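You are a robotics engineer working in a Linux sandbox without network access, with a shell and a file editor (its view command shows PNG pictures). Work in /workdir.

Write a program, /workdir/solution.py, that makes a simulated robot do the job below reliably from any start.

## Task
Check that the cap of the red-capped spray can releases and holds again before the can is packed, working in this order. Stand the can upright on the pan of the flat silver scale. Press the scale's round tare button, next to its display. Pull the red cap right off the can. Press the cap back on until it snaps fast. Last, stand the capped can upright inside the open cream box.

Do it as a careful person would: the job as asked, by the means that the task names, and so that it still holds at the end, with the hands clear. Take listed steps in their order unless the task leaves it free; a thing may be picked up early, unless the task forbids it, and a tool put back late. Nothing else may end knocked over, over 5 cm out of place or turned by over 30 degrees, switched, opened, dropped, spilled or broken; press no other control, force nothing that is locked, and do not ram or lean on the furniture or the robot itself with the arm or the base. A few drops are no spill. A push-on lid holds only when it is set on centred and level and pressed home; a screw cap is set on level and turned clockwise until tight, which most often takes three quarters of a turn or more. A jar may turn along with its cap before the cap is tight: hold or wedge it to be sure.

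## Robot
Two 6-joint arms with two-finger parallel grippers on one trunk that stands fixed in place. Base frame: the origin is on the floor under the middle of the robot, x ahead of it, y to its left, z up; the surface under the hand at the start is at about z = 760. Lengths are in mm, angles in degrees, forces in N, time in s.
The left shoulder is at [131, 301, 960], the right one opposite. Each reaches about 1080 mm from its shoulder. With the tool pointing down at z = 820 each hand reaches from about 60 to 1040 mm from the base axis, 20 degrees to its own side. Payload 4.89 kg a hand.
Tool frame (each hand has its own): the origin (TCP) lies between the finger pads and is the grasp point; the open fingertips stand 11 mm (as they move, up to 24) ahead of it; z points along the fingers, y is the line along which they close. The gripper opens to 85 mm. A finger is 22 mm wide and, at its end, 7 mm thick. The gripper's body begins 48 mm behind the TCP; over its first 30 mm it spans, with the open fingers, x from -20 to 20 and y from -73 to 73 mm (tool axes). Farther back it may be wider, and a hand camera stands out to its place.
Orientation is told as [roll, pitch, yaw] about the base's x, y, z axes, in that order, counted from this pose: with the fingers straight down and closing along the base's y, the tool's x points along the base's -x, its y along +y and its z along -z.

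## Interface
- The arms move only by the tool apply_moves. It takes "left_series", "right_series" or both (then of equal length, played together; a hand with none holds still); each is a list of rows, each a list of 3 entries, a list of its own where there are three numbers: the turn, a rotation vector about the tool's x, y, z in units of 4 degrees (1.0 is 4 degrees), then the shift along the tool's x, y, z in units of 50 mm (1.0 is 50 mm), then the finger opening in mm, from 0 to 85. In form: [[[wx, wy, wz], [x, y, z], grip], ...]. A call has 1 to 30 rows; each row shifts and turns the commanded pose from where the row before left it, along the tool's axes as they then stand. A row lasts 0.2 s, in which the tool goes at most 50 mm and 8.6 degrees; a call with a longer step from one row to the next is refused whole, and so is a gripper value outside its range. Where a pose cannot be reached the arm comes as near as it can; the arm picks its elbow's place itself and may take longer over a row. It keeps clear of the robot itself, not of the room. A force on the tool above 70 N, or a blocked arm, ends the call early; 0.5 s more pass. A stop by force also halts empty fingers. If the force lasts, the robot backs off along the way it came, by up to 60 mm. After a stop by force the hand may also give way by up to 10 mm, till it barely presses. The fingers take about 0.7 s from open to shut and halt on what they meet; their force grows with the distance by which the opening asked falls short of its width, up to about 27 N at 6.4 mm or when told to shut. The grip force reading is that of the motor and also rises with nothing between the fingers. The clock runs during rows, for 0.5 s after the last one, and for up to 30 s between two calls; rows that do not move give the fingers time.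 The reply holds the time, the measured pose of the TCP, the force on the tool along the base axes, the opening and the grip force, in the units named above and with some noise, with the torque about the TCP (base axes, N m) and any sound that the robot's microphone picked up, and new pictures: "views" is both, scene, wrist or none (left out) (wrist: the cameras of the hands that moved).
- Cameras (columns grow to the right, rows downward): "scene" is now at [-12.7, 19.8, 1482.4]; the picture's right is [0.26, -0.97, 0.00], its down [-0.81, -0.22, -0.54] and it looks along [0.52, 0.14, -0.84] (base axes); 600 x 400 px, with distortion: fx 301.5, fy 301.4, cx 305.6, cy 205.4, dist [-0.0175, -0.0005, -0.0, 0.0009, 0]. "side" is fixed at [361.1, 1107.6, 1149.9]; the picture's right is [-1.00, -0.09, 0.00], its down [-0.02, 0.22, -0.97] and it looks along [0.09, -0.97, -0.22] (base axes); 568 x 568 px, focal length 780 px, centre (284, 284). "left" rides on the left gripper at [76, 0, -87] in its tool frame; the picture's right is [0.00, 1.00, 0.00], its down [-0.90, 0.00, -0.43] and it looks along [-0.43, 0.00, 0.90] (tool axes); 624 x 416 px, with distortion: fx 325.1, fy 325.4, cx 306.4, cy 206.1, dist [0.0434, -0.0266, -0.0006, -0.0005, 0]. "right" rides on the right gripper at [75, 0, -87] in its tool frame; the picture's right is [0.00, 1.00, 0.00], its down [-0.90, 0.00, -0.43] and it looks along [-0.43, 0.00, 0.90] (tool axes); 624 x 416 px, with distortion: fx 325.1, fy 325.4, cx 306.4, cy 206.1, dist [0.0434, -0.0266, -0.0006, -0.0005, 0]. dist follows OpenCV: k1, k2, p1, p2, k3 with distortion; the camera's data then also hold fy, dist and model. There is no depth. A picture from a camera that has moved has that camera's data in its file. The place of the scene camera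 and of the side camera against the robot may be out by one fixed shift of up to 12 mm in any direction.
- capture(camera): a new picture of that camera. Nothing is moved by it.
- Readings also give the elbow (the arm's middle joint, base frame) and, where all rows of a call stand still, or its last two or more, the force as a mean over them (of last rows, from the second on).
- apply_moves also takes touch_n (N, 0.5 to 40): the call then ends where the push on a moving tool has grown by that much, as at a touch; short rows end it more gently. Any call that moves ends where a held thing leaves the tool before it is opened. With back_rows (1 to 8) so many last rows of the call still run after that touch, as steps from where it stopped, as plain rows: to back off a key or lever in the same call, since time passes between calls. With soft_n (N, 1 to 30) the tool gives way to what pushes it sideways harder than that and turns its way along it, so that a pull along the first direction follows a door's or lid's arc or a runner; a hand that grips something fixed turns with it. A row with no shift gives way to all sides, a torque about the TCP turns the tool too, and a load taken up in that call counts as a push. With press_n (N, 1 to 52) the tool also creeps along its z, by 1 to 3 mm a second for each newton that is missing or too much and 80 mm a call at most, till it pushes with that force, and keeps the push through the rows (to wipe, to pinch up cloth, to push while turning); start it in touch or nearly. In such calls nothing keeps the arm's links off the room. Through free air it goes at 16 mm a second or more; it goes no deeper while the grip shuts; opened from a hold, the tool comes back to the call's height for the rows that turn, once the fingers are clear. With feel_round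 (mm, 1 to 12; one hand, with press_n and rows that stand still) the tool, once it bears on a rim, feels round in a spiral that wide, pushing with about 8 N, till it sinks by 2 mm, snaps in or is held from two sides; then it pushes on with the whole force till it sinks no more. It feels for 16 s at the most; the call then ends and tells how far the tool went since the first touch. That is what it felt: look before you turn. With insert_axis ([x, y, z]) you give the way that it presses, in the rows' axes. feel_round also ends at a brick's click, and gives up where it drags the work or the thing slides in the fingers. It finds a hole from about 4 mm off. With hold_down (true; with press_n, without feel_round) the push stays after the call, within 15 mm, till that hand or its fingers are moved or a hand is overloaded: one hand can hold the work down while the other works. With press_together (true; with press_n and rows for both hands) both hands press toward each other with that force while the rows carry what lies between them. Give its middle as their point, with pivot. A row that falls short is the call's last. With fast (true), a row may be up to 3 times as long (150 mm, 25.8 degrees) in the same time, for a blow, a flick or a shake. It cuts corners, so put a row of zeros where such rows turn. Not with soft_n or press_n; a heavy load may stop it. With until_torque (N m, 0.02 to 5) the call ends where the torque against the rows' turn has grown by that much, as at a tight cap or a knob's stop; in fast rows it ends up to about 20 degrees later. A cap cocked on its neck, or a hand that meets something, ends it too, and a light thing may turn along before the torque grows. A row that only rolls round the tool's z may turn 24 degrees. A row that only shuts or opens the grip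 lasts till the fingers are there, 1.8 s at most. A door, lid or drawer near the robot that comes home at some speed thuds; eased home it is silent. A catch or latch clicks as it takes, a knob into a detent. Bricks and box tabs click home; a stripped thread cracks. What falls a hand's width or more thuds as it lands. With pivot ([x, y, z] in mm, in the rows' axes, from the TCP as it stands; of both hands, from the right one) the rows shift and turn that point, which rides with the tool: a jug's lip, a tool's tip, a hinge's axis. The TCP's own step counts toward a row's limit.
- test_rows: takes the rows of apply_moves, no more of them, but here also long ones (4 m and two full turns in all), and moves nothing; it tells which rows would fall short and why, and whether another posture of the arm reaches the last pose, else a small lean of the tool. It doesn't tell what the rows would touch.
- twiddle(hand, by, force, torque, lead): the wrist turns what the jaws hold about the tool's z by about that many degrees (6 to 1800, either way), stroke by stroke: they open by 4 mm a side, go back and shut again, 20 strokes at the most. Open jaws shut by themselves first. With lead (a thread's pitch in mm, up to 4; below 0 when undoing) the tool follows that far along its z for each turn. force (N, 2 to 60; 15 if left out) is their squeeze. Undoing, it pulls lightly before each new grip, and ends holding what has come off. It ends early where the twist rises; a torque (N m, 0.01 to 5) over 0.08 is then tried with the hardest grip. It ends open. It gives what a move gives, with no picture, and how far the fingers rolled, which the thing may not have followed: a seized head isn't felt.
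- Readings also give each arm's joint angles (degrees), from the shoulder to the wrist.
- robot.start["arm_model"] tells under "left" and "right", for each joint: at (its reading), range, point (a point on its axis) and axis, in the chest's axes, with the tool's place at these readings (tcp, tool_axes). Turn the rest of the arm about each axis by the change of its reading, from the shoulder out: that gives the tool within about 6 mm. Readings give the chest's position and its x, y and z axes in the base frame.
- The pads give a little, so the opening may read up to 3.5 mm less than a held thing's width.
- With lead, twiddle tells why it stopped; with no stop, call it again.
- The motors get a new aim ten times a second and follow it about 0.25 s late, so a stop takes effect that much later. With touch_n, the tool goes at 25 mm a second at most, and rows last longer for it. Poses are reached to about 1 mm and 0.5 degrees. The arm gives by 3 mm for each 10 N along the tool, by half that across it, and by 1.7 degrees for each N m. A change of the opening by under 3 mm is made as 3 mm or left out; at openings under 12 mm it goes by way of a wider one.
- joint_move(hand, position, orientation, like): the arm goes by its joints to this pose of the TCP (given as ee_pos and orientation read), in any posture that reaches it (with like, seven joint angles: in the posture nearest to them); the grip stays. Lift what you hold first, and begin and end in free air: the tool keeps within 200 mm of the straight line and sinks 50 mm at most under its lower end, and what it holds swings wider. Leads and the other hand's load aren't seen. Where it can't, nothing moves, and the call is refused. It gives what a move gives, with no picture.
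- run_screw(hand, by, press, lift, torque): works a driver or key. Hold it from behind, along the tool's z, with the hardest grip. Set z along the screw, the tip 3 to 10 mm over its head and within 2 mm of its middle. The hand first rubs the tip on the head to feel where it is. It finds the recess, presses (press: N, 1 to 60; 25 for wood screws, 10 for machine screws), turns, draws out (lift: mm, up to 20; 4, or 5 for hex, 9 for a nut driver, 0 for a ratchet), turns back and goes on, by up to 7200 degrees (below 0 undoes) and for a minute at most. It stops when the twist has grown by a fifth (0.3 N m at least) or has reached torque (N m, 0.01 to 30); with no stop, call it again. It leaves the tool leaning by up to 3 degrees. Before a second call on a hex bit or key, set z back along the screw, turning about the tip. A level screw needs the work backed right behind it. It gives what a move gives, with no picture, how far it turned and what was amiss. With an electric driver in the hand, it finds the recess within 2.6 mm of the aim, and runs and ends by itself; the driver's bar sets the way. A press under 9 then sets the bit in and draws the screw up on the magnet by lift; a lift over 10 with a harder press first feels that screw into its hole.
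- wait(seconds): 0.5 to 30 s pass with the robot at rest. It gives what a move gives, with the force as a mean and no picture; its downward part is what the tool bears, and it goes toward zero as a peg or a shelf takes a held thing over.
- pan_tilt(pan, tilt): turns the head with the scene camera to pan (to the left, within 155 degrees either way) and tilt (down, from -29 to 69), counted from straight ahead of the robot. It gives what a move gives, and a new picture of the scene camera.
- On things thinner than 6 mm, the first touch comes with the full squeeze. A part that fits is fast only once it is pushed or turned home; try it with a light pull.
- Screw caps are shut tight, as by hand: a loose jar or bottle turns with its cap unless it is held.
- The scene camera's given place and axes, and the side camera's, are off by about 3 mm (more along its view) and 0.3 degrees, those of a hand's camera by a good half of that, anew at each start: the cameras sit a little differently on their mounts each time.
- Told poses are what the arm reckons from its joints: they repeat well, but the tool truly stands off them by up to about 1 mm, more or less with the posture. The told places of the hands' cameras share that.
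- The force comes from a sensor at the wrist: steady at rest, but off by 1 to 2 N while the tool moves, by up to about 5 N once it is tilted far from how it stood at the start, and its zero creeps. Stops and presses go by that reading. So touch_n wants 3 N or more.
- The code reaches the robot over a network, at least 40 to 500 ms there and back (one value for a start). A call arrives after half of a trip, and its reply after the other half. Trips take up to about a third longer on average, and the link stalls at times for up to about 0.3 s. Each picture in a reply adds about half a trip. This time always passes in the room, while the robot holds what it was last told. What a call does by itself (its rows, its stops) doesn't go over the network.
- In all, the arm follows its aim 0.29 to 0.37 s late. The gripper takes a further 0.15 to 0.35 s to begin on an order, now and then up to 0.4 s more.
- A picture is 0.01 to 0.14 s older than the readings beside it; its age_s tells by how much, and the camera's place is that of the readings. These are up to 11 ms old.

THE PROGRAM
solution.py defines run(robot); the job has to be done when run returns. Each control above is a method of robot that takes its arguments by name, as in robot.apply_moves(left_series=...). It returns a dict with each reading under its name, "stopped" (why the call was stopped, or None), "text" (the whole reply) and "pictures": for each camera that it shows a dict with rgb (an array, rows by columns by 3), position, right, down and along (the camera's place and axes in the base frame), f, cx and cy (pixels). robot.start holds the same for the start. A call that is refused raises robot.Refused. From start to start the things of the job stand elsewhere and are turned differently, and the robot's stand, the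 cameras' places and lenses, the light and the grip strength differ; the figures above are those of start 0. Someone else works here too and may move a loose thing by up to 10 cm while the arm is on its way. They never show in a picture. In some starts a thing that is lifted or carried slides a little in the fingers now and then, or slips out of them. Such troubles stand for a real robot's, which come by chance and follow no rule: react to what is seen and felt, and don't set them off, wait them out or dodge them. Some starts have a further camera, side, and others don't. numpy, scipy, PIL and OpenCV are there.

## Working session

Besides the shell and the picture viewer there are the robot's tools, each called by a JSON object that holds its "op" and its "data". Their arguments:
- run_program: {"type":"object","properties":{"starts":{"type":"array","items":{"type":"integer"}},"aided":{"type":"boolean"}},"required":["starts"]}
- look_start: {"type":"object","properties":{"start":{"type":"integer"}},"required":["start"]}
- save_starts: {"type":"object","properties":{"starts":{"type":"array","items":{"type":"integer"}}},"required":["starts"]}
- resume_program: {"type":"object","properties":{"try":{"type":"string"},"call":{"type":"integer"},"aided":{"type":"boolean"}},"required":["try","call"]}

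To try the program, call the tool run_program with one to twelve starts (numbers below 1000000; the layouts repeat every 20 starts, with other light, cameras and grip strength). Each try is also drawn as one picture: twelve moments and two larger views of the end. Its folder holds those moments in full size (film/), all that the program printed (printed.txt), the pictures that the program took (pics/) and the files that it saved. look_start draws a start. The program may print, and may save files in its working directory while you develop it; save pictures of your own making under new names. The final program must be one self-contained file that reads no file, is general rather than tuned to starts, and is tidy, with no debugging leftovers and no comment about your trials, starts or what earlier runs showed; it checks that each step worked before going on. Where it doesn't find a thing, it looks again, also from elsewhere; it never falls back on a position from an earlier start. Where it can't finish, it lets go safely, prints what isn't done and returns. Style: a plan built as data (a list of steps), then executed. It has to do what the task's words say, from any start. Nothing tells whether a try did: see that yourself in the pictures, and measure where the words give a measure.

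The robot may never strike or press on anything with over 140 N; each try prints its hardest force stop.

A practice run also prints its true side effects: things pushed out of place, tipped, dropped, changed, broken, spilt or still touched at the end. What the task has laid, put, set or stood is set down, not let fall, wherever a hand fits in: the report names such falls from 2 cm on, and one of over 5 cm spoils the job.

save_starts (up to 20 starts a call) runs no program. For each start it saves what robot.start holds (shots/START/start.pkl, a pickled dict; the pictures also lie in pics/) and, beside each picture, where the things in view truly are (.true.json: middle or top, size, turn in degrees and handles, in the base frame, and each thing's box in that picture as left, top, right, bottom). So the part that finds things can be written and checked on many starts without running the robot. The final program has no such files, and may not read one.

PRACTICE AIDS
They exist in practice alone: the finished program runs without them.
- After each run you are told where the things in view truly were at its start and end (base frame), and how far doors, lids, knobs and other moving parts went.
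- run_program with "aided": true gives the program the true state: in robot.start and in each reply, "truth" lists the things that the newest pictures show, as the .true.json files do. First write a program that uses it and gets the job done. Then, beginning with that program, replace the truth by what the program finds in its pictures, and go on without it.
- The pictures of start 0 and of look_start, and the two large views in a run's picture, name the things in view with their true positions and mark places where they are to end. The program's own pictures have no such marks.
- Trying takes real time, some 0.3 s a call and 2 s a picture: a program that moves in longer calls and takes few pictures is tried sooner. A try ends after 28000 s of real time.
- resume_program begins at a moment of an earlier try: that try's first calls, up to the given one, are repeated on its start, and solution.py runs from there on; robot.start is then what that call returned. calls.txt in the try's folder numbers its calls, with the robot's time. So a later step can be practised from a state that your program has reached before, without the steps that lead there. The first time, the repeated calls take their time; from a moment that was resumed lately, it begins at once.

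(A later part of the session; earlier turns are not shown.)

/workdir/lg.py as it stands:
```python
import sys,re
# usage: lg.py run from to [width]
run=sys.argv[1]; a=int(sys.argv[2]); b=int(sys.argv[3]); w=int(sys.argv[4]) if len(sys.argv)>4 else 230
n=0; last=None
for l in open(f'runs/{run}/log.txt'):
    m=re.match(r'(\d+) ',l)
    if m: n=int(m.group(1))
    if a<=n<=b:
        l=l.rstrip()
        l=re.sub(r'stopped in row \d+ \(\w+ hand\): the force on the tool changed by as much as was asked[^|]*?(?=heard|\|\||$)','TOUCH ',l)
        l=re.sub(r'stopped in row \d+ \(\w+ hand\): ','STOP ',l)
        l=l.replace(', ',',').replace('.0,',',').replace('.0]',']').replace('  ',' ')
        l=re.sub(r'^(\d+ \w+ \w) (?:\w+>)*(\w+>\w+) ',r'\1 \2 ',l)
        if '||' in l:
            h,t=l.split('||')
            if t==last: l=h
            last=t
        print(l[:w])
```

{"op": "run_program", "data": {"starts": [30,31,32,33,34,35,36,37,38,39]}}

```text
start 30: the program ran to its end; ended at 247 s after 125 calls; force stops 0; side effects: none; picture: runs/031_start30/film.png
truly, at the start (base frame, mm): penetrating oil can middle [239.0, -156.0, 841.0], turned -86.0 degrees; kitchen scale pan top [518.0, 220.0, 778.0], turned -90.0 degrees; kitchen scale tare button middle [414.0, 165.0, 779.0], slid to -0.0 (shut 0.0, open 2.0); A-marked box top [563.0, -287.0, 763.0], turned 162.0 degrees; A-marked box front latch middle [697.0, -331.0, 911.0], turned to 165.0 degrees (shut 0.0, open 165.0); grey latch tongue middle [706.0, -334.0, 904.0], turned to 0.0 degrees (shut 0.0, open 20.0); A-marked box rear latch middle [429.0, -243.0, 911.0], turned to 165.0 degrees (shut 0.0, open 165.0); grey latch tongue middle [420.0, -240.0, 904.0], turned to 0.0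 degrees (shut 0.0, open 20.0); A-marked box middle [563.0, -287.0, 848.0], turned 162.0 degrees; kitchen scale middle [500.0, 220.0, 769.0], turned -90.0 degrees; loading pin middle [840.0, 220.0, 855.0], turned -70.0 degrees
truly, at the end (base frame, mm): penetrating oil can middle [559.0, -288.0, 844.0], turned 6.0 degrees; kitchen scale pan top [518.0, 220.0, 778.0], turned -90.0 degrees; kitchen scale tare button middle [414.0, 165.0, 779.0], slid to -0.0 (shut 0.0, open 2.0); lid middle [559.0, -288.0, 916.0], turned 6.0 degrees; A-marked box rear latch middle [429.0, -243.0, 911.0], turned to 165.0 degrees (shut 0.0, open 165.0); grey latch tongue middle [420.0, -240.0, 904.0], turned to 0.0 degrees (shut 0.0, open 20.0); A-marked box front latch middle [697.0, -331.0, 911.0], turned to 165.0 degrees (shut 0.0, open 165.0); A-marked box middle [563.0, -287.0, 848.0], turned 162.0 degrees; grey latch tongue middle [706.0, -334.0, 904.0], turned to 0.0 degrees (shut 0.0, open 20.0)
truly, parts that move: kitchen scale tare button slides from 0 (shut) to 2 (open) mm: -0 at the start, -0 to 1.5 on the way, -0 at the end; A-marked box front latch turns from 0 (shut) to 165 (open) degrees: 165 at the start, 165 to 165 on the way, 165 at the end; grey latch tongue turns from 0 (shut) to 20 (open) degrees: 0 at the start, 0 to 0 on the way, 0 at the end; A-marked box rear latch turns from 0 (shut) to 165 (open) degrees: 165 at the start, 165 to 165 on the way, 165 at the end; grey latch tongue turns from 0 (shut) to 20 (open) degrees: 0 at the start, 0 to 0 on the way, 0 at the end; grey latch tongue turns from 0 (shut) to 20 (open) degrees: 0 at the start, 0 to 0 on the way, 0 at the end; grey strap end turns from 0 (shut) to 33 (open) degrees: -0 at the start, -0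 to -0 on the way, -0 at the end; collar grip turns from 0 (shut) to 40 (open) degrees: -0 at the start, -0 to -0 on the way, -0 at the end
Done: the capped can stands in the box.

start 31: the program ran to its end; ended at 258 s after 126 calls; force stops 0; side effects: none; picture: runs/031_start31/film.png
truly, at the start (base frame, mm): penetrating oil can middle [463.0, -53.0, 841.0], turned -39.0 degrees; kitchen scale pan top [518.0, 320.0, 778.0], turned -90.0 degrees; kitchen scale tare button middle [414.0, 265.0, 779.0], slid to -0.0 (shut 0.0, open 2.0); A-marked box top [502.0, -351.0, 763.0], turned 147.0 degrees; A-marked box front latch middle [620.0, -427.0, 911.0], turned to 165.0 degrees (shut 0.0, open 165.0); grey latch tongue middle [628.0, -433.0, 904.0], turned to 0.0 degrees (shut 0.0, open 20.0); A-marked box middle [502.0, -351.0, 848.0], turned 147.0 degrees; A-marked box rear latch middle [384.0, -275.0, 911.0], turned to 165.0 degrees (shut 0.0, open 165.0); grey latch tongue middle [376.0, -270.0, 904.0], turned to 0.0 degrees (shut 0.0, open 20.0); loading pin middle [840.0, 320.0, 855.0], turned -70.0 degrees; lid middle [463.0, -53.0, 913.0], turned -39.0 degrees; kitchen scale middle [500.0, 320.0, 769.0], turned -90.0 degrees; collar grip middle [846.0, -412.0, 802.0], turned to -0.0 degrees (shut 0.0, open 40.0); collar grip middle [831.0, -383.0, 775.0], turned to -0.0 degrees (shut 0.0, open 40.0); spring collar middle [826.0, -420.0, 791.0], turned 163.0 degrees; spring collar middle [827.0, -407.0, 771.0], turned -134.0 degrees
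truly, at the end (base frame, mm): penetrating oil can middle [505.0, -356.0, 844.0], turned 10.0 degrees; kitchen scale pan top [518.0, 320.0, 778.0], turned -90.0 degrees; kitchen scale tare button middle [414.0, 265.0, 779.0], slid to -0.0 (shut 0.0, open 2.0); lid middle [505.0, -356.0, 916.0], turned 10.0 degrees; A-marked box front latch middle [620.0, -427.0, 911.0], turned to 165.0 degrees (shut 0.0, open 165.0); grey latch tongue middle [628.0, -433.0, 904.0], turned to 0.0 degrees (shut 0.0, open 20.0); A-marked box rear latch middle [384.0, -275.0, 911.0], turned to 165.0 degrees (shut 0.0, open 165.0); A-marked box middle [502.0, -351.0, 848.0], turned 147.0 degrees; grey latch tongue middle [376.0, -270.0, 904.0], turned to 0.0 degrees (shut 0.0, open 20.0); kitchen scale middle [500.0, 320.0, 769.0], turned -90.0 degrees
truly, parts that move: kitchen scale tare button slides from 0 (shut) to 2 (open) mm: -0 at the start, -0 to 1.6 on the way, -0 at the end; A-marked box front latch turns from 0 (shut) to 165 (open) degrees: 165 at the start, 165 to 165 on the way, 165 at the end; grey latch tongue turns from 0 (shut) to 20 (open) degrees: 0 at the start, 0 to 0 on the way, 0 at the end; A-marked box rear latch turns from 0 (shut) to 165 (open) degrees: 165 at the start, 165 to 165 on the way, 165 at the end; grey latch tongue turns from 0 (shut) to 20 (open) degrees: 0 at the start, 0 to 0 on the way, 0 at the end; collar grip turns from 0 (shut) to 40 (open) degrees: -0 at the start, -0 to -0 on the way, -0 at the end; collar grip turns from 0 (shut) to 40 (open) degrees: -0 at the start, -0 to -0 on the way, -0 at the end; grey strap end turns from 0 (shut) to 33 (open) degrees: -0 at the start, -0 to -0 on the way, -0 at the end
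Done: the capped can stands in the box.

start 32: the program ran to its end; ended at 225 s after 122 calls; force stops 0; side effects: none; picture: runs/031_start32/film.png
truly, at the start (base frame, mm): penetrating oil can middle [417.0, -163.0, 841.0], turned 4.0 degrees; kitchen scale pan top [518.0, 220.0, 778.0], turned -90.0 degrees; kitchen scale tare button middle [414.0, 165.0, 779.0], slid to -0.0 (shut 0.0, open 2.0); A-marked box top [469.0, -421.0, 763.0], turned -41.0 degrees; A-marked box rear latch middle [575.0, -514.0, 911.0], turned to 165.0 degrees (shut 0.0, open 165.0); grey latch tongue middle [582.0, -520.0, 904.0], turned to 0.0 degrees (shut 0.0, open 20.0); A-marked box middle [469.0, -421.0, 848.0], turned -41.0 degrees; A-marked box front latch middle [363.0, -328.0, 911.0], turned to 165.0 degrees (shut 0.0, open 165.0); grey latch tongue middle [356.0, -322.0, 904.0], turned to 0.0 degrees (shut 0.0, open 20.0); lid middle [417.0, -163.0, 913.0], turned 4.0 degrees; kitchen scale middle [500.0, 220.0, 769.0], turned -90.0 degrees; collar grip middle [846.0, -512.0, 802.0], turned to -0.0 degrees (shut 0.0, open 40.0); collar grip middle [831.0, -483.0, 775.0], turned to -0.0 degrees (shut 0.0, open 40.0); spring collar middle [826.0, -520.0, 791.0], turned 163.0 degrees; loading pin middle [840.0, 220.0, 855.0], turned -70.0 degrees; spring collar middle [827.0, -507.0, 771.0], turned -134.0 degrees
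truly, at the end (base frame, mm): penetrating oil can middle [468.0, -423.0, 844.0], turned 60.0 degrees; kitchen scale pan top [518.0, 220.0, 778.0], turned -90.0 degrees; kitchen scale tare button middle [414.0, 165.0, 779.0], slid to -0.0 (shut 0.0, open 2.0); lid middle [468.0, -423.0, 916.0], turned 60.0 degrees; A-marked box rear latch middle [575.0, -514.0, 911.0], turned to 165.0 degrees (shut 0.0, open 165.0); grey latch tongue middle [582.0, -520.0, 904.0], turned to 0.0 degrees (shut 0.0, open 20.0); A-marked box front latch middle [363.0, -328.0, 911.0], turned to 165.0 degrees (shut 0.0, open 165.0); A-marked box middle [469.0, -421.0, 848.0], turned -41.0 degrees; grey latch tongue middle [356.0, -322.0, 904.0], turned to 0.0 degrees (shut 0.0, open 20.0)
truly, parts that move: kitchen scale tare button slides from 0 (shut) to 2 (open) mm: -0 at the start, -0 to 1.4 on the way, -0 at the end; A-marked box rear latch turns from 0 (shut) to 165 (open) degrees: 165 at the start, 165 to 165 on the way, 165 at the end; grey latch tongue turns from 0 (shut) to 20 (open) degrees: 0 at the start, 0 to 0 on the way, 0 at the end; A-marked box front latch turns from 0 (shut) to 165 (open) degrees: 165 at the start, 165 to 165 on the way, 165 at the end; grey latch tongue turns from 0 (shut) to 20 (open) degrees: 0 at the start, 0 to 0 on the way, 0 at the end; collar grip turns from 0 (shut) to 40 (open) degrees: -0 at the start, -0 to -0 on the way, -0 at the end; collar grip turns from 0 (shut) to 40 (open) degrees: -0 at the start, -0 to -0 on the way, -0 at the end; grey strap end turns from 0 (shut) to 33 (open) degrees: -0 at the start, -0 to -0 on the way, -0 at the end
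Done: the capped can stands in the box.

start 33: the program ran to its end; ended at 233 s after 126 calls; force stops 0; side effects: none; picture: runs/031_start33/film.png
truly, at the start (base frame, mm): penetrating oil can middle [379.0, -183.0, 841.0], turned 157.0 degrees; kitchen scale pan top [518.0, 220.0, 778.0], turned -90.0 degrees; kitchen scale tare button middle [414.0, 165.0, 779.0], slid to -0.0 (shut 0.0, open 2.0); A-marked box top [512.0, -411.0, 763.0], turned -49.0 degrees; A-marked box front latch middle [419.0, -306.0, 911.0], turned to 165.0 degrees (shut 0.0, open 165.0); grey latch tongue middle [412.0, -298.0, 904.0], turned to 0.0 degrees (shut 0.0, open 20.0); lid middle [379.0, -183.0, 913.0], turned 157.0 degrees; A-marked box middle [512.0, -411.0, 848.0], turned -49.0 degrees; A-marked box rear latch middle [605.0, -516.0, 911.0], turned to 165.0 degrees (shut 0.0, open 165.0); grey latch tongue middle [612.0, -524.0, 904.0], turned to 0.0 degrees (shut 0.0, open 20.0); kitchen scale middle [500.0, 220.0, 769.0], turned -90.0 degrees; loading pin middle [840.0, 220.0, 855.0], turned -70.0 degrees
truly, at the end (base frame, mm): penetrating oil can middle [511.0, -412.0, 844.0], turned -152.0 degrees; kitchen scale pan top [518.0, 220.0, 778.0], turned -90.0 degrees; kitchen scale tare button middle [414.0, 165.0, 779.0], slid to -0.0 (shut 0.0, open 2.0); lid middle [511.0, -412.0, 916.0], turned -150.0 degrees; A-marked box rear latch middle [605.0, -516.0, 911.0], turned to 165.0 degrees (shut 0.0, open 165.0); grey latch tongue middle [612.0, -524.0, 904.0], turned to 0.0 degrees (shut 0.0, open 20.0); A-marked box front latch middle [419.0, -306.0, 911.0], turned to 165.0 degrees (shut 0.0, open 165.0); A-marked box middle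 [512.0, -411.0, 848.0], turned -49.0 degrees; grey latch tongue middle [412.0, -298.0, 904.0], turned to 0.0 degrees (shut 0.0, open 20.0)
truly, parts that move: kitchen scale tare button slides from 0 (shut) to 2 (open) mm: -0 at the start, -0 to 1.4 on the way, -0 at the end; A-marked box front latch turns from 0 (shut) to 165 (open) degrees: 165 at the start, 165 to 165 on the way, 165 at the end; grey latch tongue turns from 0 (shut) to 20 (open) degrees: 0 at the start, 0 to 0 on the way, 0 at the end; A-marked box rear latch turns from 0 (shut) to 165 (open) degrees: 165 at the start, 165 to 165 on the way, 165 at the end; grey latch tongue turns from 0 (shut) to 20 (open) degrees: 0 at the start, 0 to 0 on the way, 0 at the end; grey strap end turns from 0 (shut) to 33 (open) degrees: -0 at the start, -0 to -0 on the way, -0 at the end; grey latch tongue turns from 0 (shut) to 20 (open) degrees: 0 at the start, 0 to 0 on the way, 0 at the end; collar grip turns from 0 (shut) to 40 (open) degrees: -0 at the start, -0 to -0 on the way, -0 at the end
Done: the capped can stands in the box.

start 34: the program ran to its end; ended at 255 s after 123 calls; force stops 0; side effects: none; picture: runs/031_start34/film.png
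truly, at the start (base frame, mm): penetrating oil can middle [441.0, -27.0, 841.0], turned 17.0 degrees; kitchen scale pan top [518.0, 270.0, 778.0], turned -90.0 degrees; kitchen scale tare button middle [414.0, 215.0, 779.0], slid to -0.0 (shut 0.0, open 2.0); A-marked box top [524.0, -278.0, 763.0], turned 128.0 degrees; A-marked box rear latch middle [436.0, -168.0, 911.0], turned to 165.0 degrees (shut 0.0, open 165.0); A-marked box front latch middle [611.0, -388.0, 911.0], turned to 165.0 degrees (shut 0.0, open 165.0); grey latch tongue middle [430.0, -160.0, 904.0], turned to 0.0 degrees (shut 0.0, open 20.0); grey latch tongue middle [618.0, -396.0, 904.0], turned to 0.0 degrees (shut 0.0, open 20.0); A-marked box middle [524.0, -278.0, 848.0], turned 128.0 degrees; lid middle [441.0, -27.0, 913.0], turned 17.0 degrees; kitchen scale middle [500.0, 270.0, 769.0], turned -90.0 degrees; loading pin middle [840.0, 270.0, 855.0], turned -70.0 degrees
truly, at the end (base frame, mm): penetrating oil can middle [522.0, -275.0, 844.0], turned 50.0 degrees; kitchen scale pan top [518.0, 270.0, 778.0], turned -90.0 degrees; kitchen scale tare button middle [414.0, 215.0, 779.0], slid to -0.0 (shut 0.0, open 2.0); A-marked box front latch middle [611.0, -388.0, 911.0], turned to 165.0 degrees (shut 0.0, open 165.0); grey latch tongue middle [618.0, -396.0, 904.0], turned to 0.0 degrees (shut 0.0, open 20.0); lid middle [522.0, -275.0, 916.0], turned 50.0 degrees; A-marked box middle [524.0, -278.0, 848.0], turned 128.0 degrees
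truly, parts that move: kitchen scale tare button slides from 0 (shut) to 2 (open) mm: -0 at the start, -0 to 1.1 on the way, -0 at the end; A-marked box rear latch turns from 0 (shut) to 165 (open) degrees: 165 at the start, 165 to 165 on the way, 165 at the end; A-marked box front latch turns from 0 (shut) to 165 (open) degrees: 165 at the start, 165 to 165 on the way, 165 at the end; grey latch tongue turns from 0 (shut) to 20 (open) degrees: 0 at the start, 0 to 0 on the way, 0 at the end; grey latch tongue turns from 0 (shut) to 20 (open) degrees: 0 at the start, 0 to 0 on the way, 0 at the end; grey latch tongue turns from 0 (shut) to 20 (open) degrees: 0 at the start, 0 to 0 on the way, 0 at the end; collar grip turns from 0 (shut) to 40 (open) degrees: -0 at the start, -0 to -0 on the way, -0 at the end; collar grip turns from 0 (shut) to 40 (open) degrees: -0 at the start, -0 to -0 on the way, -0 at the end
Done: the capped can stands in the box.

start 35: the program ran to its end; ended at 269 s after 124 calls; force stops 0; side effects: none; picture: runs/031_start35/film.png
truly, at the start (base frame, mm): penetrating oil can middle [556.0, -12.0, 841.0], turned 126.0 degrees; kitchen scale pan top [518.0, 270.0, 778.0], turned -90.0 degrees; kitchen scale tare button middle [414.0, 215.0, 779.0], slid to -0.0 (shut 0.0, open 2.0); A-marked box top [524.0, -363.0, 763.0], turned -124.0 degrees; A-marked box front latch middle [602.0, -246.0, 911.0], turned to 165.0 degrees (shut 0.0, open 165.0); grey latch tongue middle [607.0, -238.0, 904.0], turned to 0.0 degrees (shut 0.0, open 20.0); lid middle [556.0, -12.0, 913.0], turned 126.0 degrees; A-marked box middle [524.0, -363.0, 848.0], turned -124.0 degrees; kitchen scale middle [500.0, 270.0, 769.0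], turned -90.0 degrees; grey latch tongue middle [440.0, -488.0, 904.0], turned to 0.0 degrees (shut 0.0, open 20.0); loading pin middle [840.0, 270.0, 855.0], turned -70.0 degrees; grey strap end middle [877.0, -156.0, 771.0], turned to -0.0 degrees (shut 0.0, open 33.0)
truly, at the end (base frame, mm): penetrating oil can middle [524.0, -364.0, 844.0], turned -103.0 degrees; kitchen scale pan top [518.0, 270.0, 778.0], turned -90.0 degrees; kitchen scale tare button middle [414.0, 215.0, 779.0], slid to -0.0 (shut 0.0, open 2.0); A-marked box rear latch middle [446.0, -480.0, 911.0], turned to 165.0 degrees (shut 0.0, open 165.0); grey latch tongue middle [440.0, -488.0, 904.0], turned to 0.0 degrees (shut 0.0, open 20.0); lid middle [524.0, -364.0, 916.0], turned -103.0 degrees; A-marked box middle [524.0, -363.0, 848.0], turned -124.0 degrees; A-marked box front latch middle [602.0, -246.0, 911.0], turned to 165.0 degrees (shut 0.0, open 165.0); grey latch tongue middle [607.0, -238.0, 904.0], turned to 0.0 degrees (shut 0.0, open 20.0)
truly, parts that move: kitchen scale tare button slides from 0 (shut) to 2 (open) mm: -0 at the start, -0 to 1.2 on the way, -0 at the end; A-marked box front latch turns from 0 (shut) to 165 (open) degrees: 165 at the start, 165 to 165 on the way, 165 at the end; grey latch tongue turns from 0 (shut) to 20 (open) degrees: 0 at the start, 0 to 0 on the way, 0 at the end; grey latch tongue turns from 0 (shut) to 20 (open) degrees: 0 at the start, 0 to 0 on the way, 0 at the end; grey strap end turns from 0 (shut) to 33 (open) degrees: -0 at the start, -0 to -0 on the way, -0 at the end; A-marked box lid handle slides from 0 (shut) to 22 (open) mm: -0 at the start, -0 to -0 on the way, -0 at the end; A-marked box rear latch turns from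 0 (shut) to 165 (open) degrees: 165 at the start, 165 to 165 on the way, 165 at the end; grey latch tongue turns from 0 (shut) to 20 (open) degrees: 0 at the start, 0 to 0 on the way, 0 at the end
Done: the capped can stands in the box.

start 36: the program ran to its end; ended at 219 s after 124 calls; force stops 0; side effects: none; picture: runs/031_start36/film.png
truly, at the start (base frame, mm): penetrating oil can middle [301.0, 185.0, 841.0], turned -173.0 degrees; kitchen scale pan top [518.0, 320.0, 778.0], turned -90.0 degrees; kitchen scale tare button middle [414.0, 265.0, 779.0], slid to -0.0 (shut 0.0, open 2.0); A-marked box top [534.0, -63.0, 763.0], turned 10.0 degrees; A-marked box middle [534.0, -63.0, 848.0], turned 10.0 degrees; A-marked box front latch middle [396.0, -89.0, 911.0], turned to 165.0 degrees (shut 0.0, open 165.0); grey latch tongue middle [386.0, -90.0, 904.0], turned to 0.0 degrees (shut 0.0, open 20.0); lid middle [301.0, 185.0, 913.0], turned -173.0 degrees; kitchen scale middle [500.0, 320.0, 769.0], turned -90.0 degrees
truly, at the end (base frame, mm): penetrating oil can middle [532.0, -62.0, 844.0], turned -86.0 degrees; kitchen scale pan top [518.0, 320.0, 778.0], turned -90.0 degrees; kitchen scale tare button middle [414.0, 265.0, 779.0], slid to -0.0 (shut 0.0, open 2.0); kitchen scale middle [500.0, 320.0, 769.0], turned -90.0 degrees
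truly, parts that move: kitchen scale tare button slides from 0 (shut) to 2 (open) mm: -0 at the start, -0 to 1.3 on the way, -0 at the end; A-marked box front latch turns from 0 (shut) to 165 (open) degrees: 165 at the start, 165 to 165 on the way, 165 at the end; grey latch tongue turns from 0 (shut) to 20 (open) degrees: 0 at the start, 0 to 0 on the way, 0 at the end; A-marked box rear latch turns from 0 (shut) to 165 (open) degrees: 165 at the start, 165 to 165 on the way, 165 at the end; grey latch tongue turns from 0 (shut) to 20 (open) degrees: 0 at the start, 0 to 0 on the way, 0 at the end; grey latch tongue turns from 0 (shut) to 20 (open) degrees: 0 at the start, 0 to 0 on the way, 0 at the end; grey strap end turns from 0 (shut) to 33 (open) degrees: -0 at the start, -0 to -0 on the way, -0 at the end; A-marked box lid handle slides from 0 (shut) to 22 (open) mm: -0 at the start, -0 to -0 on the way, -0 at the end
Done: the capped can stands in the box.

start 37: the program ran to its end; ended at 281 s after 141 calls; force stops 0; side effects: none; picture: runs/031_start37/film.png
truly, at the start (base frame, mm): penetrating oil can middle [437.0, 18.0, 841.0], turned 104.0 degrees; kitchen scale pan top [518.0, 270.0, 778.0], turned -90.0 degrees; kitchen scale tare button middle [414.0, 215.0, 779.0], slid to -0.0 (shut 0.0, open 2.0); A-marked box top [578.0, -434.0, 763.0], turned -95.0 degrees; A-marked box front latch middle [591.0, -294.0, 911.0], turned to 165.0 degrees (shut 0.0, open 165.0); grey latch tongue middle [592.0, -284.0, 904.0], turned to 0.0 degrees (shut 0.0, open 20.0); lid middle [437.0, 18.0, 913.0], turned 104.0 degrees; A-marked box middle [578.0, -434.0, 848.0], turned -95.0 degrees; kitchen scale middle [500.0, 270.0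, 769.0], turned -90.0 degrees; grey strap end middle [877.0, -156.0, 771.0], turned to -0.0 degrees (shut 0.0, open 33.0); A-marked box lid handle middle [912.0, -176.0, 771.0], slid to -0.0 (shut 0.0, open 22.0); A-marked box lid middle [912.0, -176.0, 768.0], turned -30.0 degrees; A-marked box rear latch middle [565.0, -574.0, 911.0], turned to 165.0 degrees (shut 0.0, open 165.0)
truly, at the end (base frame, mm): penetrating oil can middle [578.0, -436.0, 844.0], turned 90.0 degrees; kitchen scale pan top [518.0, 270.0, 778.0], turned -90.0 degrees; kitchen scale tare button middle [414.0, 215.0, 779.0], slid to -0.0 (shut 0.0, open 2.0); A-marked box rear latch middle [565.0, -574.0, 911.0], turned to 165.0 degrees (shut 0.0, open 165.0); grey latch tongue middle [564.0, -584.0, 904.0], turned to 0.0 degrees (shut 0.0, open 20.0); lid middle [578.0, -436.0, 916.0], turned 90.0 degrees; A-marked box middle [578.0, -434.0, 848.0], turned -95.0 degrees; A-marked box front latch middle [591.0, -294.0, 911.0], turned to 165.0 degrees (shut 0.0, open 165.0); grey latch tongue middle [592.0, -284.0, 904.0], turned to 0.0 degrees (shut 0.0, open 20.0)
truly, parts that move: kitchen scale tare button slides from 0 (shut) to 2 (open) mm: -0 at the start, -0 to 1.2 on the way, -0 at the end; A-marked box front latch turns from 0 (shut) to 165 (open) degrees: 165 at the start, 165 to 165 on the way, 165 at the end; grey latch tongue turns from 0 (shut) to 20 (open) degrees: 0 at the start, 0 to 0 on the way, 0 at the end; grey strap end turns from 0 (shut) to 33 (open) degrees: -0 at the start, -0 to -0 on the way, -0 at the end; A-marked box lid handle slides from 0 (shut) to 22 (open) mm: -0 at the start, -0 to -0 on the way, -0 at the end; A-marked box rear latch turns from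 0 (shut) to 165 (open) degrees: 165 at the start, 165 to 165 on the way, 165 at the end; grey latch tongue turns from 0 (shut) to 20 (open) degrees: 0 at the start, 0 to 0 on the way, 0 at the end; grey latch tongue turns from 0 (shut) to 20 (open) degrees: 0 at the start, 0 to 0 on the way, 0 at the end
Done: the capped can stands in the box.

start 38: the program ran to its end; ended at 232 s after 125 calls; force stops 0; side effects: none; picture: runs/031_start38/film.png
truly, at the start (base frame, mm): penetrating oil can middle [374.0, -132.0, 841.0], turned 29.0 degrees; kitchen scale pan top [568.0, 270.0, 778.0], turned -90.0 degrees; kitchen scale tare button middle [464.0, 215.0, 779.0], slid to -0.0 (shut 0.0, open 2.0); A-marked box top [581.0, -376.0, 763.0], turned -70.0 degrees; A-marked box front latch middle [533.0, -244.0, 911.0], turned to 165.0 degrees (shut 0.0, open 165.0); grey latch tongue middle [530.0, -235.0, 904.0], turned to 0.0 degrees (shut 0.0, open 20.0); A-marked box middle [581.0, -376.0, 848.0], turned -70.0 degrees; A-marked box rear latch middle [629.0, -508.0, 911.0], turned to 165.0 degrees (shut 0.0, open 165.0); grey latch tongue middle [632.0, -517.0, 904.0], turned to 0.0 degrees (shut 0.0, open 20.0); lid middle [374.0, -132.0, 913.0], turned 29.0 degrees; kitchen scale middle [550.0, 270.0, 769.0], turned -90.0 degrees
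truly, at the end (base frame, mm): penetrating oil can middle [583.0, -377.0, 844.0], turned 54.0 degrees; kitchen scale pan top [568.0, 270.0, 778.0], turned -90.0 degrees; kitchen scale tare button middle [464.0, 215.0, 779.0], slid to -0.0 (shut 0.0, open 2.0); A-marked box rear latch middle [629.0, -508.0, 911.0], turned to 165.0 degrees (shut 0.0, open 165.0); grey latch tongue middle [632.0, -517.0, 904.0], turned to 0.0 degrees (shut 0.0, open 20.0); lid middle [583.0, -377.0, 916.0], turned 55.0 degrees; A-marked box middle [581.0, -376.0, 848.0], turned -70.0 degrees; A-marked box front latch middle [533.0, -244.0, 911.0], turned to 165.0 degrees (shut 0.0, open 165.0); grey latch tongue middle [530.0, -235.0, 904.0], turned to 0.0 degrees (shut 0.0, open 20.0)
truly, parts that move: kitchen scale tare button slides from 0 (shut) to 2 (open) mm: -0 at the start, -0 to 1.5 on the way, -0 at the end; A-marked box front latch turns from 0 (shut) to 165 (open) degrees: 165 at the start, 165 to 165 on the way, 165 at the end; grey latch tongue turns from 0 (shut) to 20 (open) degrees: 0 at the start, 0 to 0 on the way, 0 at the end; A-marked box rear latch turns from 0 (shut) to 165 (open) degrees: 165 at the start, 165 to 165 on the way, 165 at the end; grey latch tongue turns from 0 (shut) to 20 (open) degrees: 0 at the start, 0 to 0 on the way, 0 at the end; grey strap end turns from 0 (shut) to 33 (open) degrees: -0 at the start, -0 to -0 on the way, -0 at the end; A-marked box lid handle slides from 0 (shut) to 22 (open) mm: -0 at the start, -0 to -0 on the way, -0 at the end; grey latch tongue turns from 0 (shut) to 20 (open) degrees: 0 at the start, 0 to 0 on the way, 0 at the end
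Done: the capped can stands in the box.

start 39: the program ran to its end; ended at 289 s after 127 calls; force stops 0; side effects: none; picture: runs/031_start39/film.png
truly, at the start (base frame, mm): penetrating oil can middle [285.0, -147.0, 841.0], turned -100.0 degrees; kitchen scale pan top [518.0, 220.0, 778.0], turned -90.0 degrees; kitchen scale tare button middle [414.0, 165.0, 779.0], slid to -0.0 (shut 0.0, open 2.0); A-marked box top [521.0, -188.0, 763.0], turned 133.0 degrees; A-marked box front latch middle [617.0, -291.0, 911.0], turned to 165.0 degrees (shut 0.0, open 165.0); grey latch tongue middle [624.0, -298.0, 904.0], turned to 0.0 degrees (shut 0.0, open 20.0); A-marked box middle [521.0, -188.0, 848.0], turned 133.0 degrees; A-marked box rear latch middle [425.0, -85.0, 911.0], turned to 165.0 degrees (shut 0.0, open 165.0); grey latch tongue middle [418.0, -78.0, 904.0], turned to 0.0 degrees (shut 0.0, open 20.0); kitchen scale middle [500.0, 220.0, 769.0], turned -90.0 degrees; grey strap end middle [877.0, -206.0, 771.0], turned to -0.0 degrees (shut 0.0, open 33.0); lid middle [285.0, -147.0, 913.0], turned -100.0 degrees; A-marked box lid handle middle [912.0, -226.0, 771.0], slid to -0.0 (shut 0.0, open 22.0); A-marked box lid middle [912.0, -226.0, 768.0], turned -30.0 degrees; collar grip middle [831.0, -483.0, 775.0], turned to -0.0 degrees (shut 0.0, open 40.0); collar grip middle [846.0, -512.0, 802.0], turned to -0.0 degrees (shut 0.0, open 40.0)
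truly, at the end (base frame, mm): penetrating oil can middle [522.0, -190.0, 844.0], turned -88.0 degrees; kitchen scale pan top [518.0, 220.0, 778.0], turned -90.0 degrees; kitchen scale tare button middle [414.0, 165.0, 779.0], slid to -0.0 (shut 0.0, open 2.0); A-marked box front latch middle [617.0, -291.0, 911.0], turned to 165.0 degrees (shut 0.0, open 165.0); grey latch tongue middle [624.0, -298.0, 904.0], turned to 0.0 degrees (shut 0.0, open 20.0); lid middle [522.0, -190.0, 916.0], turned -87.0 degrees
truly, parts that move: kitchen scale tare button slides from 0 (shut) to 2 (open) mm: -0 at the start, -0 to 1.3 on the way, -0 at the end; A-marked box front latch turns from 0 (shut) to 165 (open) degrees: 165 at the start, 165 to 165 on the way, 165 at the end; grey latch tongue turns from 0 (shut) to 20 (open) degrees: 0 at the start, 0 to 0 on the way, 0 at the end; A-marked box rear latch turns from 0 (shut) to 165 (open) degrees: 165 at the start, 165 to 165 on the way, 165 at the end; grey latch tongue turns from 0 (shut) to 20 (open) degrees: 0 at the start, 0 to 0 on the way, 0 at the end; grey strap end turns from 0 (shut) to 33 (open) degrees: -0 at the start, -0 to -0 on the way, -0 at the end; A-marked box lid handle slides from 0 (shut) to 22 (open) mm: -0 at the start, -0 to -0 on the way, -0 at the end; collar grip turns from 0 (shut) to 40 (open) degrees: -0 at the start, -0 to -0 on the way, -0 at the end
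Done: the capped can stands in the box.
```

```bash
cd /workdir && for d in runs/031_*; do echo -n "$d: "; grep -oE 'heard: [a-z ,;]+|shows_zero +\w+|^!! .*' $d/log.txt | tr '\n' '|'; echo; done; python3 lg.py 031_start37 20 75 | grep -v ' test ' | cut -c1-170 | head -70; cat runs/031_start37/printed.txt
```

```text
runs/031_start30: heard: click |shows_zero  True|heard: pop |heard: snap |!! Done: the capped can stands in the box.|
runs/031_start31: heard: click |shows_zero  True|heard: pop |heard: snap |!! Done: the capped can stands in the box.|
runs/031_start32: heard: click |shows_zero  True|heard: pop |heard: snap |!! Done: the capped can stands in the box.|
runs/031_start33: heard: click |shows_zero  True|heard: pop |heard: snap |!! Done: the capped can stands in the box.|
runs/031_start34: heard: click |shows_zero  True|heard: pop |heard: snap |!! Done: the capped can stands in the box.|
runs/031_start35: heard: click |shows_zero  True|heard: pop |heard: snap |!! Done: the capped can stands in the box.|
runs/031_start36: heard: click |shows_zero  True|heard: pop |heard: snap |!! Done: the capped can stands in the box.|
runs/031_start37: heard: click |shows_zero  True|heard: pop |heard: snap |!! Done: the capped can stands in the box.|
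runs/031_start38: heard: click |shows_zero  True|heard: pop |heard: snap |!! Done: the capped can stands in the box.|
runs/031_start39: heard: click |shows_zero  True|heard: pop |heard: snap |!! Done: the capped can stands in the box.|
20 appl l check_load>picture t36 [438.2,18.7,977.7] [0,0.1,-46.6] F [0.1,-0.2,-3.2] g 65.5 28.0
   = refine_can xy Can[437.3,19.6,983.1] ax[0,-0,1] [[0.94,0]]
21 appl l hold_over>hold_at t40 [516.2,270.9,978.9] [0.2,-0.5,-0.3] F [0.2,-0.5,-3.2] g 65.5 27.9
22 appl l check_load>picture t42 [516.3,270.8,978.9] [0.2,-0.5,-0.3] F [0.5,-0.2,-3.1] g 65.5 27.6
   = refine_can xy Can[515,270.8,984.1] ax[-0.01,-0,1] [[0.92,0]]
   = find_moved None
23 appl l set_down>hold_at t44 [515.5,271.6,940] [0.3,0,0.2] F [0.5,-0.6,-3] g 65.5 27.4
24 appl l set_down>hold_at t47 [515.3,272,928.6] [-0.2,0.1,0.2] F [0.5,-0.9,-1.9] g 65.5 27.4 TOUCH 
25 appl l check_load>picture t48 [515.3,272,928.6] [-0.2,0.1,0.2] F [0.3,-1.1,-2.4] g 65.5 27.7
   = refine_can xy Can[514.1,272,933.5] ax[0.01,0,1] [[0.94,0]]
26 appl l set_down>set_fingers t50 [515.3,272,928.6] [-0.2,0.1,0.2] F [0.6,-0.8,0.3] g 85.1 0.1
27 appl l set_down>withdraw t52 [515.3,272.1,1030] [-0.2,0,0.2] F [0.7,-0.2,0] g 85.1 0.0
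28 appl l look_at_scale>travel t53 [412.3,271.1,1029.7] [0.2,-0.3,0.2] F [0.6,-0.5,0.4] g 85.1 0.0
29 appl l look_at_scale>picture t55 [412.6,271,1029.4] [0.2,-0.1,0.2] F [0.9,-0.9,0.1] g 85.1 0.0
   = find_scale Flat(498.8,271.4,-0.0 s0.86)
31 appl l look_at>travel t57 [467.5,350.9,1080.2] [0,-0.2,-18.6] F [0.2,-0.3,0] g 85.1 0.1
32 appl l look_at>picture t58 [467.4,350.6,1080] [0.1,-0.2,-18.5] F [0.2,-0.1,0.1] g 85.1 0.0
33 appl l look_at>travel t60 [430.6,236.2,1080.3] [0.1,0.2,-18] F [0.4,0.4,0.2] g 85.1 0.0
34 appl l look_at>picture t61 [430.4,236.2,1080.4] [-0.2,0.2,-18] F [0.5,0.6,0.3] g 85.1 0.0
   = find_can Can[515.8,274.5,929.5] ax[-0.01,0.01,1] [[0.95,0.41],[0.96,0.74]]
   = refine_can xy Can[515.9,274.3,931] ax[0,0,1] [[0.93,0.42],[0.94,0.7]]
35 appl l press_tare>travel t64 [413.1,216.7,1030] [0,0,0.3] F [0.5,0.4,-0.2] g 0.0 23.2
36 appl l press_tare>travel t66 [413.5,216.7,851] [0,-0.1,-0.3] F [0.8,0.5,1.1] g 0.0 22.8
37 appl l press_tare>picture t68 [413.5,216.8,851.2] [0,-0.2,-0.3] F [0.8,0.5,1.1] g 0.0 22.8
   = find_button [412.2,216.9,781]
38 appl l press_tare t69 [412.1,216.8,811.3] [0,0.1,0.3] F [0.7,-0.2,0.5] g 0.0 22.6
39 appl l press_tare t73 [412.2,216.9,803] [0,0,-0.3] F [-0.3,0.4,3.4] g 0.0 18.2 TOUCH heard: click
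40 appl l press_tare t75 [413,216.6,850] [0,0,-0.3] F [0.2,-0.3,-0.1] g 0.0 22.5
41 wait l press_tare t79 [413,216.5,850.1] [0,0,-0.3] F [0.2,-0.2,-0.2] g 0.0 22.9
42 appl l press_tare>picture t80 [413,216.5,850.1] [0,0,-0.3] F [0.2,-0.3,-0.1] g 0.0 23.0
   = shows_zero True
43 appl l let_go>withdraw t82 [413.3,216.4,1030.7] [0,0.1,0.2] F [0.3,0.3,-0.8] g 0.0 22.1
45 appl l look_at>travel t84 [466.9,352.8,1079.3] [0.1,-0.1,-17.9] F [1,-0.4,-0.4] g 85.1 0.0
46 appl l look_at>picture t85 [466.8,352.7,1079.4] [0.3,0,-17.8] F [0.8,-0.5,-0.5] g 85.1 0.1
47 appl l look_at>travel t87 [430,238.7,1080.2] [0,-0.1,-17.8] F [1.4,0.6,0.4] g 85.1 0.0
48 appl l look_at>picture t88 [430.3,239.1,1080.2] [-0.2,-0.1,-17.8] F [1.2,0.8,0.4] g 85.1 0.1
   = find_can Can[515.8,274.6,929.4] ax[-0.01,0.01,1] [[0.96,0.48],[0.96,0.72]]
   = refine_can xy Can[515.9,274.5,931] ax[0,0,1] [[0.94,0.48],[0.94,0.7]]
49 appl l hold_body>travel t94 [549.6,399.3,1030.2] [-1.2,84.9,74.1] F [-2.7,2.5,-1.6] g 85.1 0.0
50 appl l hold_body>travel t96 [548.8,399.2,870] [-1.2,85.2,73.5] F [-2.5,1.7,-2.3] g 85.1 0.0
51 appl l confirm_can>picture t97 [548.6,399.2,870.4] [-1.1,85.2,73.5] F [-2.6,1.8,-2.2] g 85.1 0.0
   = refine_can xy Can[513.3,270.6,931] ax[0,0,1] [[0.88,0.91]]
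52 appl l take_cap>hold_body t104 [516.1,274.7,860.3] [3.5,85,78.5] F [-2.1,2.1,-1.5] g 85.1 0.0
53 appl l take>set_fingers t106 [516.1,275,860.3] [3.7,84.9,78.7] F [-2.5,2.3,-0.4] g 65.5 27.8
54 appl l take>picture t107 [516.1,274.9,860.3] [3.5,84.9,78.5] F [-2.5,3,-1.4] g 65.5 28.0
   = refine_can xy Can[514.9,268.9,927.3] ax[0.01,-0,1] [[0.76,0]]
56 appl r grasp>travel t113 [515.8,274.7,1029.4] [0.1,0.3,56.7] F [-0.2,-0.4,0] g 85.1 0.0
57 appl r grasp>travel t114 [516.5,273.8,1003] [-0.2,-0.1,56.6] F [-0.7,-0.2,0.4] g 85.1 0.0
58 appl r confirm_can>picture t115 [517,273.6,1003.4] [0,-0.3,56.6] F [-0.5,-0.7,0.5] g 85.1 0.0
   = refine_can xy Can[515.5,272.3,931] ax[0.01,-0,1] [[0.83,0.44]]
59 appl r take_cap>grasp t119 [515.8,274.3,927.7] [-0.2,0.1,56.6] F [-0.6,-0.5,0.6] g 85.1 0.1
60 appl r confirm_can>picture t121 [515.7,274.2,927.6] [-0.2,0.1,56.6] F [-0.2,-0.3,0.3] g 85.1 0.0
   = refine_can xy Can[515.9,272,931] ax[0.01,-0,1] [[0.9,0.45]]
61 appl r take>set_fingers t123 [516.5,274.2,928.2] [-0.3,0.3,56.6] F [-0.5,-3.5,1.8] g 65.5 27.2
62 appl r take>picture t124 [516.6,274.2,928.2] [-0.3,0.3,56.6] F [1.3,-2.1,0.3] g 65.5 27.4
   = refine_can xy Can[514.9,271.6,931.6] ax[-0,0,1] [[0.94,0]]
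63 appl r pull_cap t126 [516,273.9,928.7] [-0.3,0.1,56.6] F [2.1,-1.8,-6.2] g 65.5 27.5
64 appl r pull_cap t128 [516.3,274.1,929.8] [-0.3,0.2,56.6] F [1.9,-1.7,-10.3] g 65.5 27.5
65 appl r pull_cap t130 [515.7,274.5,939.4] [-0.2,-1.5,56.6] F [-0.3,-0.3,-0.3] g 65.5 27.2 heard: pop
66 appl r pull_cap t132 [516.4,274.4,1010.4] [0.3,-1.4,56.6] F [-0.2,-0.2,-0.5] g 65.5 27.1
67 appl l pull_cap>picture t133 [516.2,274.5,860.2] [3.3,85,78.3] F [-2.9,2.1,-0.8] g 65.5 28.0
68 appl r settle_cap>hold_at t135 [516.8,273.6,1007.7] [-0.4,0.1,56.7] F [-0.3,-0.6,-0.2] g 65.5 27.9
69 appl r recap>settle_cap t136 [516.8,273.4,1007.9] [-0.3,0.1,56.7] F [0,-0.4,-0.6] g 65.5 27.1
70 appl r settle_cap>hold_at t138 [516.8,274.8,973.2] [0.1,0.3,56.7] F [-0.3,-0.2,0.5] g 65.5 27.7
71 appl r check_load>picture t139 [516.9,274.9,973.4] [0.1,0.3,56.7] F [-0.2,0,0.4] g 65.5 27.7
   = refine_can xy Can[515.2,272.3,977] ax[0,0,1] [[0.95,0]]
72 appl r settle_cap>hold_at t142 [516.6,274.2,942.6] [0.1,0.3,56.7] F [-0.2,-0.5,0.4] g 65.5 27.5
73 appl r settle_cap>hold_at t145 [516.4,274.1,929.5] [0.1,0.3,56.7] F [-0.5,-0.6,0.7] g 65.5 27.4 TOUCH 
74 appl r recap>settle_cap t146 [516.2,274.2,929.3] [-0.2,0.1,56.7] F [1.1,-0.9,3.2] g 65.5 27.8
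75 appl r recap>push_home t148 [516.5,274.3,929.3] [-0.2,0,56.7] F [-1,-1.3,7.3] g 65.5 27.8
Done: the capped can stands in the box.
```

View /workdir/runs/031_start34/film.png

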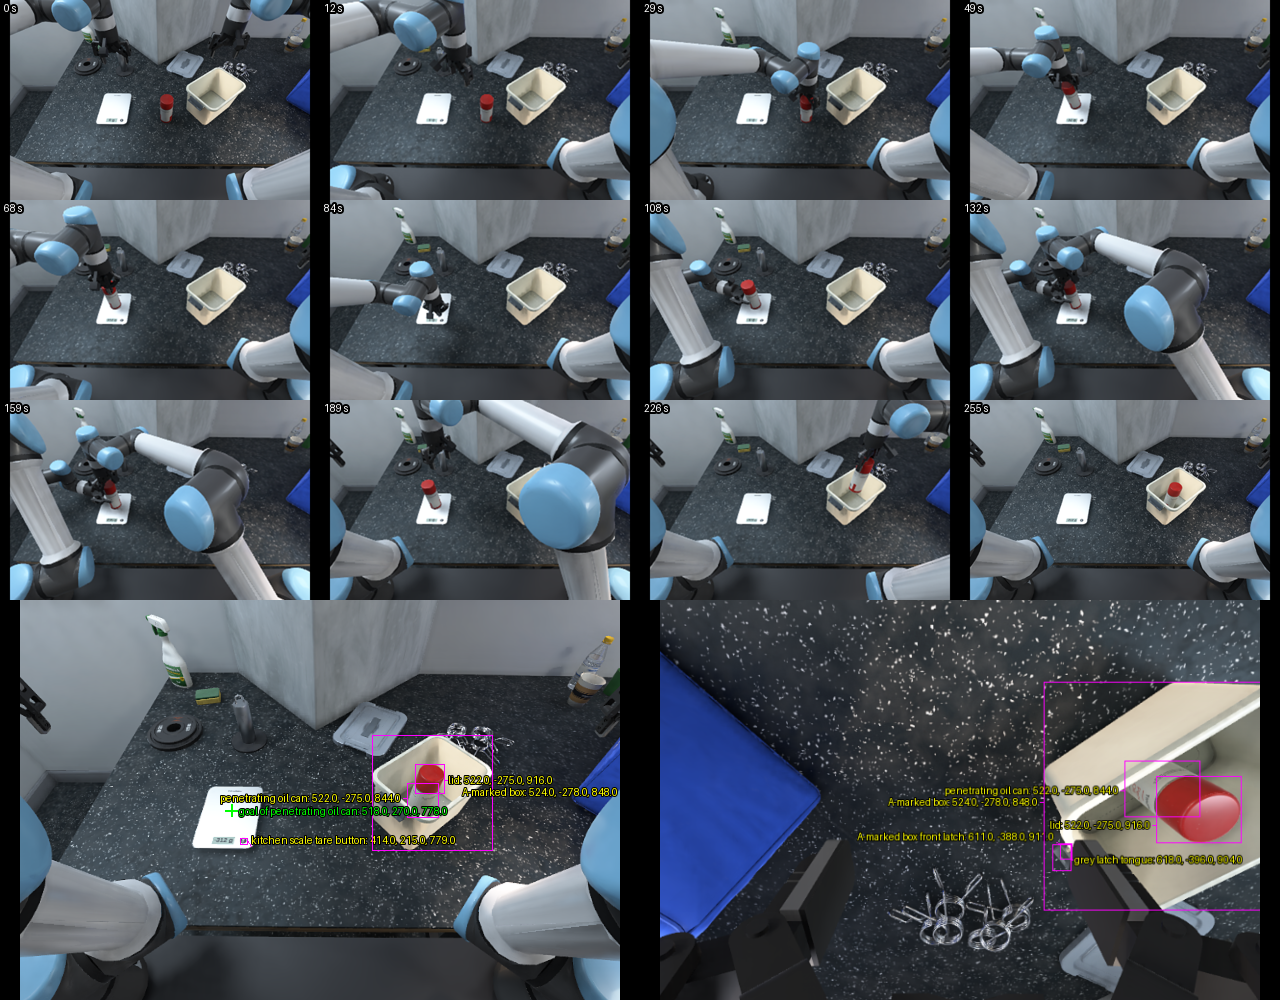

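```bash
cd /workdir && python3 lg.py 031_start37 75 105 | grep -v ' test ' | cut -c1-150; for d in runs/031_* runs/024_*; do echo -n "$d "; grep -E 'push_home' $d/log.txt | grep -oE 'F \[[^]]*\]' | awk -F, '{gsub(/[] ]/,"",$3); if($3+0>m)m=$3+0} END{printf "push %s ", m}';  grep -E ' pull_cap t' $d/log.txt | grep -oE 'F \[[^]]*\]' | awk -F, '{gsub(/[] ]/,"",$3); if($3+0<m)m=$3+0} END{printf "pull %s ", m}'; grep -E 'take>picture' $d/log.txt | head -1 | grep -oE 'g [0-9.]+ [0-9.]+'; done
```

```text
75 appl r recap>push_home t148 [516.5,274.3,929.3] [-0.2,0,56.7] F [-1,-1.3,7.3] g 65.5 27.8
76 appl r recap>push_home t150 [516.7,274.4,929.2] [-0.2,0,56.7] F [-1.4,-2.1,12.6] g 65.5 28.1
77 appl r recap>push_home t152 [516.5,274.6,929] [-0.2,-0.1,56.7] F [-1.9,-3.5,18.3] g 65.5 28.1
78 appl r recap>push_home t153 [516.8,274.4,925.6] [-0.1,-0.2,56.7] F [-1,-0.2,16.9] g 65.5 27.2
79 appl r recap>push_home t155 [516.8,274.4,923.6] [0,-0.3,56.7] F [-2.1,-1.1,20] g 65.5 27.4
80 appl r recap>push_home t156 [516.9,274.4,923.6] [0,-0.3,56.7] F [-2.6,-2.1,25.5] g 65.5 26.5
81 appl r recap>push_home t158 [516.9,274.5,923.6] [0,-0.4,56.7] F [-2.9,-2.8,30.7] g 65.5 26.9
82 appl r recap>push_home t160 [516.9,274.5,923.5] [-0.1,-0.4,56.8] F [-3.5,-3.4,35.8] g 65.5 26.4
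83 appl r recap>push_home t161 [517,274.6,923.5] [0,-0.5,56.8] F [-4.2,-4.1,40.6] g 65.5 26.6
84 appl r recap>push_home t163 [517,274.6,923.4] [0.1,-0.6,56.9] F [-4.6,-5.3,46.1] g 65.5 27.0
85 appl r recap>push_home t165 [516.9,274.8,923.2] [-0.2,-0.7,56.8] F [-6.2,-6.6,50.2] g 65.5 26.7
86 appl r recap>push_home t166 [516.9,275,923.9] [-0.1,0.2,56.7] F [-0.7,-1.7,3.5] g 65.5 27.0
87 appl r push_with_fingertips>set_fingers t168 [517,274.6,923.2] [-0.1,0.2,56.7] F [-0.7,-0.3,0.4] g 85.1 0.0
88 appl r recap>push_with_fingertips t170 [516.7,273.9,997.1] [-0.1,0.1,56.7] F [-0.2,-0.1,-0.4] g 85.1 0.1
89 appl r push_with_fingertips>set_fingers t172 [516.6,273.9,997] [-0.1,0.2,56.7] F [-0.1,0,-0.2] g 0.0 20.5
90 appl r recap>push_with_fingertips t176 [516.6,274.3,978.3] [-0.1,0.2,56.7] F [-0.8,-0.1,1.3] g 0.0 17.6 TOUCH 
91 appl r push_with_fingertips>push_home t177 [516.6,274.4,978.1] [-0.1,0.1,56.7] F [-0.4,-0.3,5.7] g 0.0 17.6
92 appl r push_with_fingertips>push_home t178 [516.6,274.5,977.9] [-0.1,0,56.7] F [-0.9,-0.4,11.2] g 0.0 17.8
93 appl r push_with_fingertips>push_home t180 [516.8,274.5,977.6] [-0.1,-0.1,56.7] F [-1.5,-1.2,16.8] g 0.0 17.6
94 appl r push_with_fingertips>push_home t181 [516.4,274.3,976.7] [0,0,56.7] F [-1.4,-2.6,19.8] g 0.0 18.3 heard: snap
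95 appl r push_with_fingertips>push_home t183 [516.5,274.3,977.1] [0.1,0.4,56.7] F [0,-1.1,0.9] g 0.0 17.5
96 appl r push_with_fingertips>withdraw t184 [515.9,274.1,1029.4] [0.1,0.4,56.7] F [-0.4,-0.3,-0.1] g 0.0 20.2
97 appl r recap>set_fingers t186 [515.8,274.2,1029.5] [0.1,0.4,56.7] F [-0.8,0.1,-0.5] g 85.1 0.0
98 appl l press_cap>set_fingers t188 [516,274.7,860.3] [2.3,84.9,77.3] F [-2.5,2.5,-1.8] g 85.1 0.0
99 appl l press_cap>withdraw t189 [535.6,347.2,860.1] [2.1,84.9,77.1] F [-1.9,2,-2.1] g 85.1 0.1
100 appl l press_cap>withdraw t191 [534.8,346.9,1029.9] [-2.8,84.7,72.2] F [-2.2,2.4,-1.3] g 85.1 0.0
101 appl l park>travel t196 [430.4,551.4,1149] [-0.2,0.1,0.2] F [0.6,0.1,0.1] g 85.1 0.0
103 appl r look_at>travel t200 [487.2,-430.8,1194.6] [0.3,-0.1,-1.1] F [-0.3,0.4,-0.2] g 85.1 0.0
104 appl r look_at>picture t201 [487.1,-430.7,1194.6] [0.1,-0.1,-1.1] F [-0.3,-0.3,-0.1] g 85.1 0.1
   = find_box Flat(577.1,-437.3,84.7 s0.80)
runs/031_start30 push 22.7 pull -13.3 g 65.2 36.6
runs/031_start31 push 21.3 pull -6.3 g 64.8 28.8
runs/031_start32 push 18.4 pull -0.6 g 66.0 40.9
runs/031_start33 push 21 pull -8.4 g 65.7 28.5
runs/031_start34 push 16 pull -7.9 g 66.0 35.0
runs/031_start35 push 15.7 pull -6.7 g 64.8 43.2
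runs/031_start36 push 13.7 pull -7.4 g 65.5 21.4
runs/031_start37 push 50.2 pull -10.3 g 65.5 27.3
runs/031_start38 push 23.9 pull -7.6 g 66.0 31.6
runs/031_start39 push 21.2 pull -14.6 g 65.3 40.4
runs/024_start20 push 23.9 pull -6.7 g 66.0 31.3
runs/024_start21 push 24.1 pull -3.7 g 65.7 42.4
runs/024_start22 push 16 pull -1.3 g 64.8 31.5
runs/024_start23 push 18.6 pull -7.3 g 65.5 30.1
runs/024_start24 push 14.4 pull -4.8 g 64.8 21.4
runs/024_start25 push 16.3 pull -4.3 g 65.7 38.4
runs/024_start26 push 16.1 pull -8.6 g 66.0 28.7
runs/024_start27 push  pull  g 66.0 38.2
runs/024_start28 push 12.3 pull -5.2 g 65.9 19.7
runs/024_start29 push 24.9 pull -13 g 66.1 32.8
```

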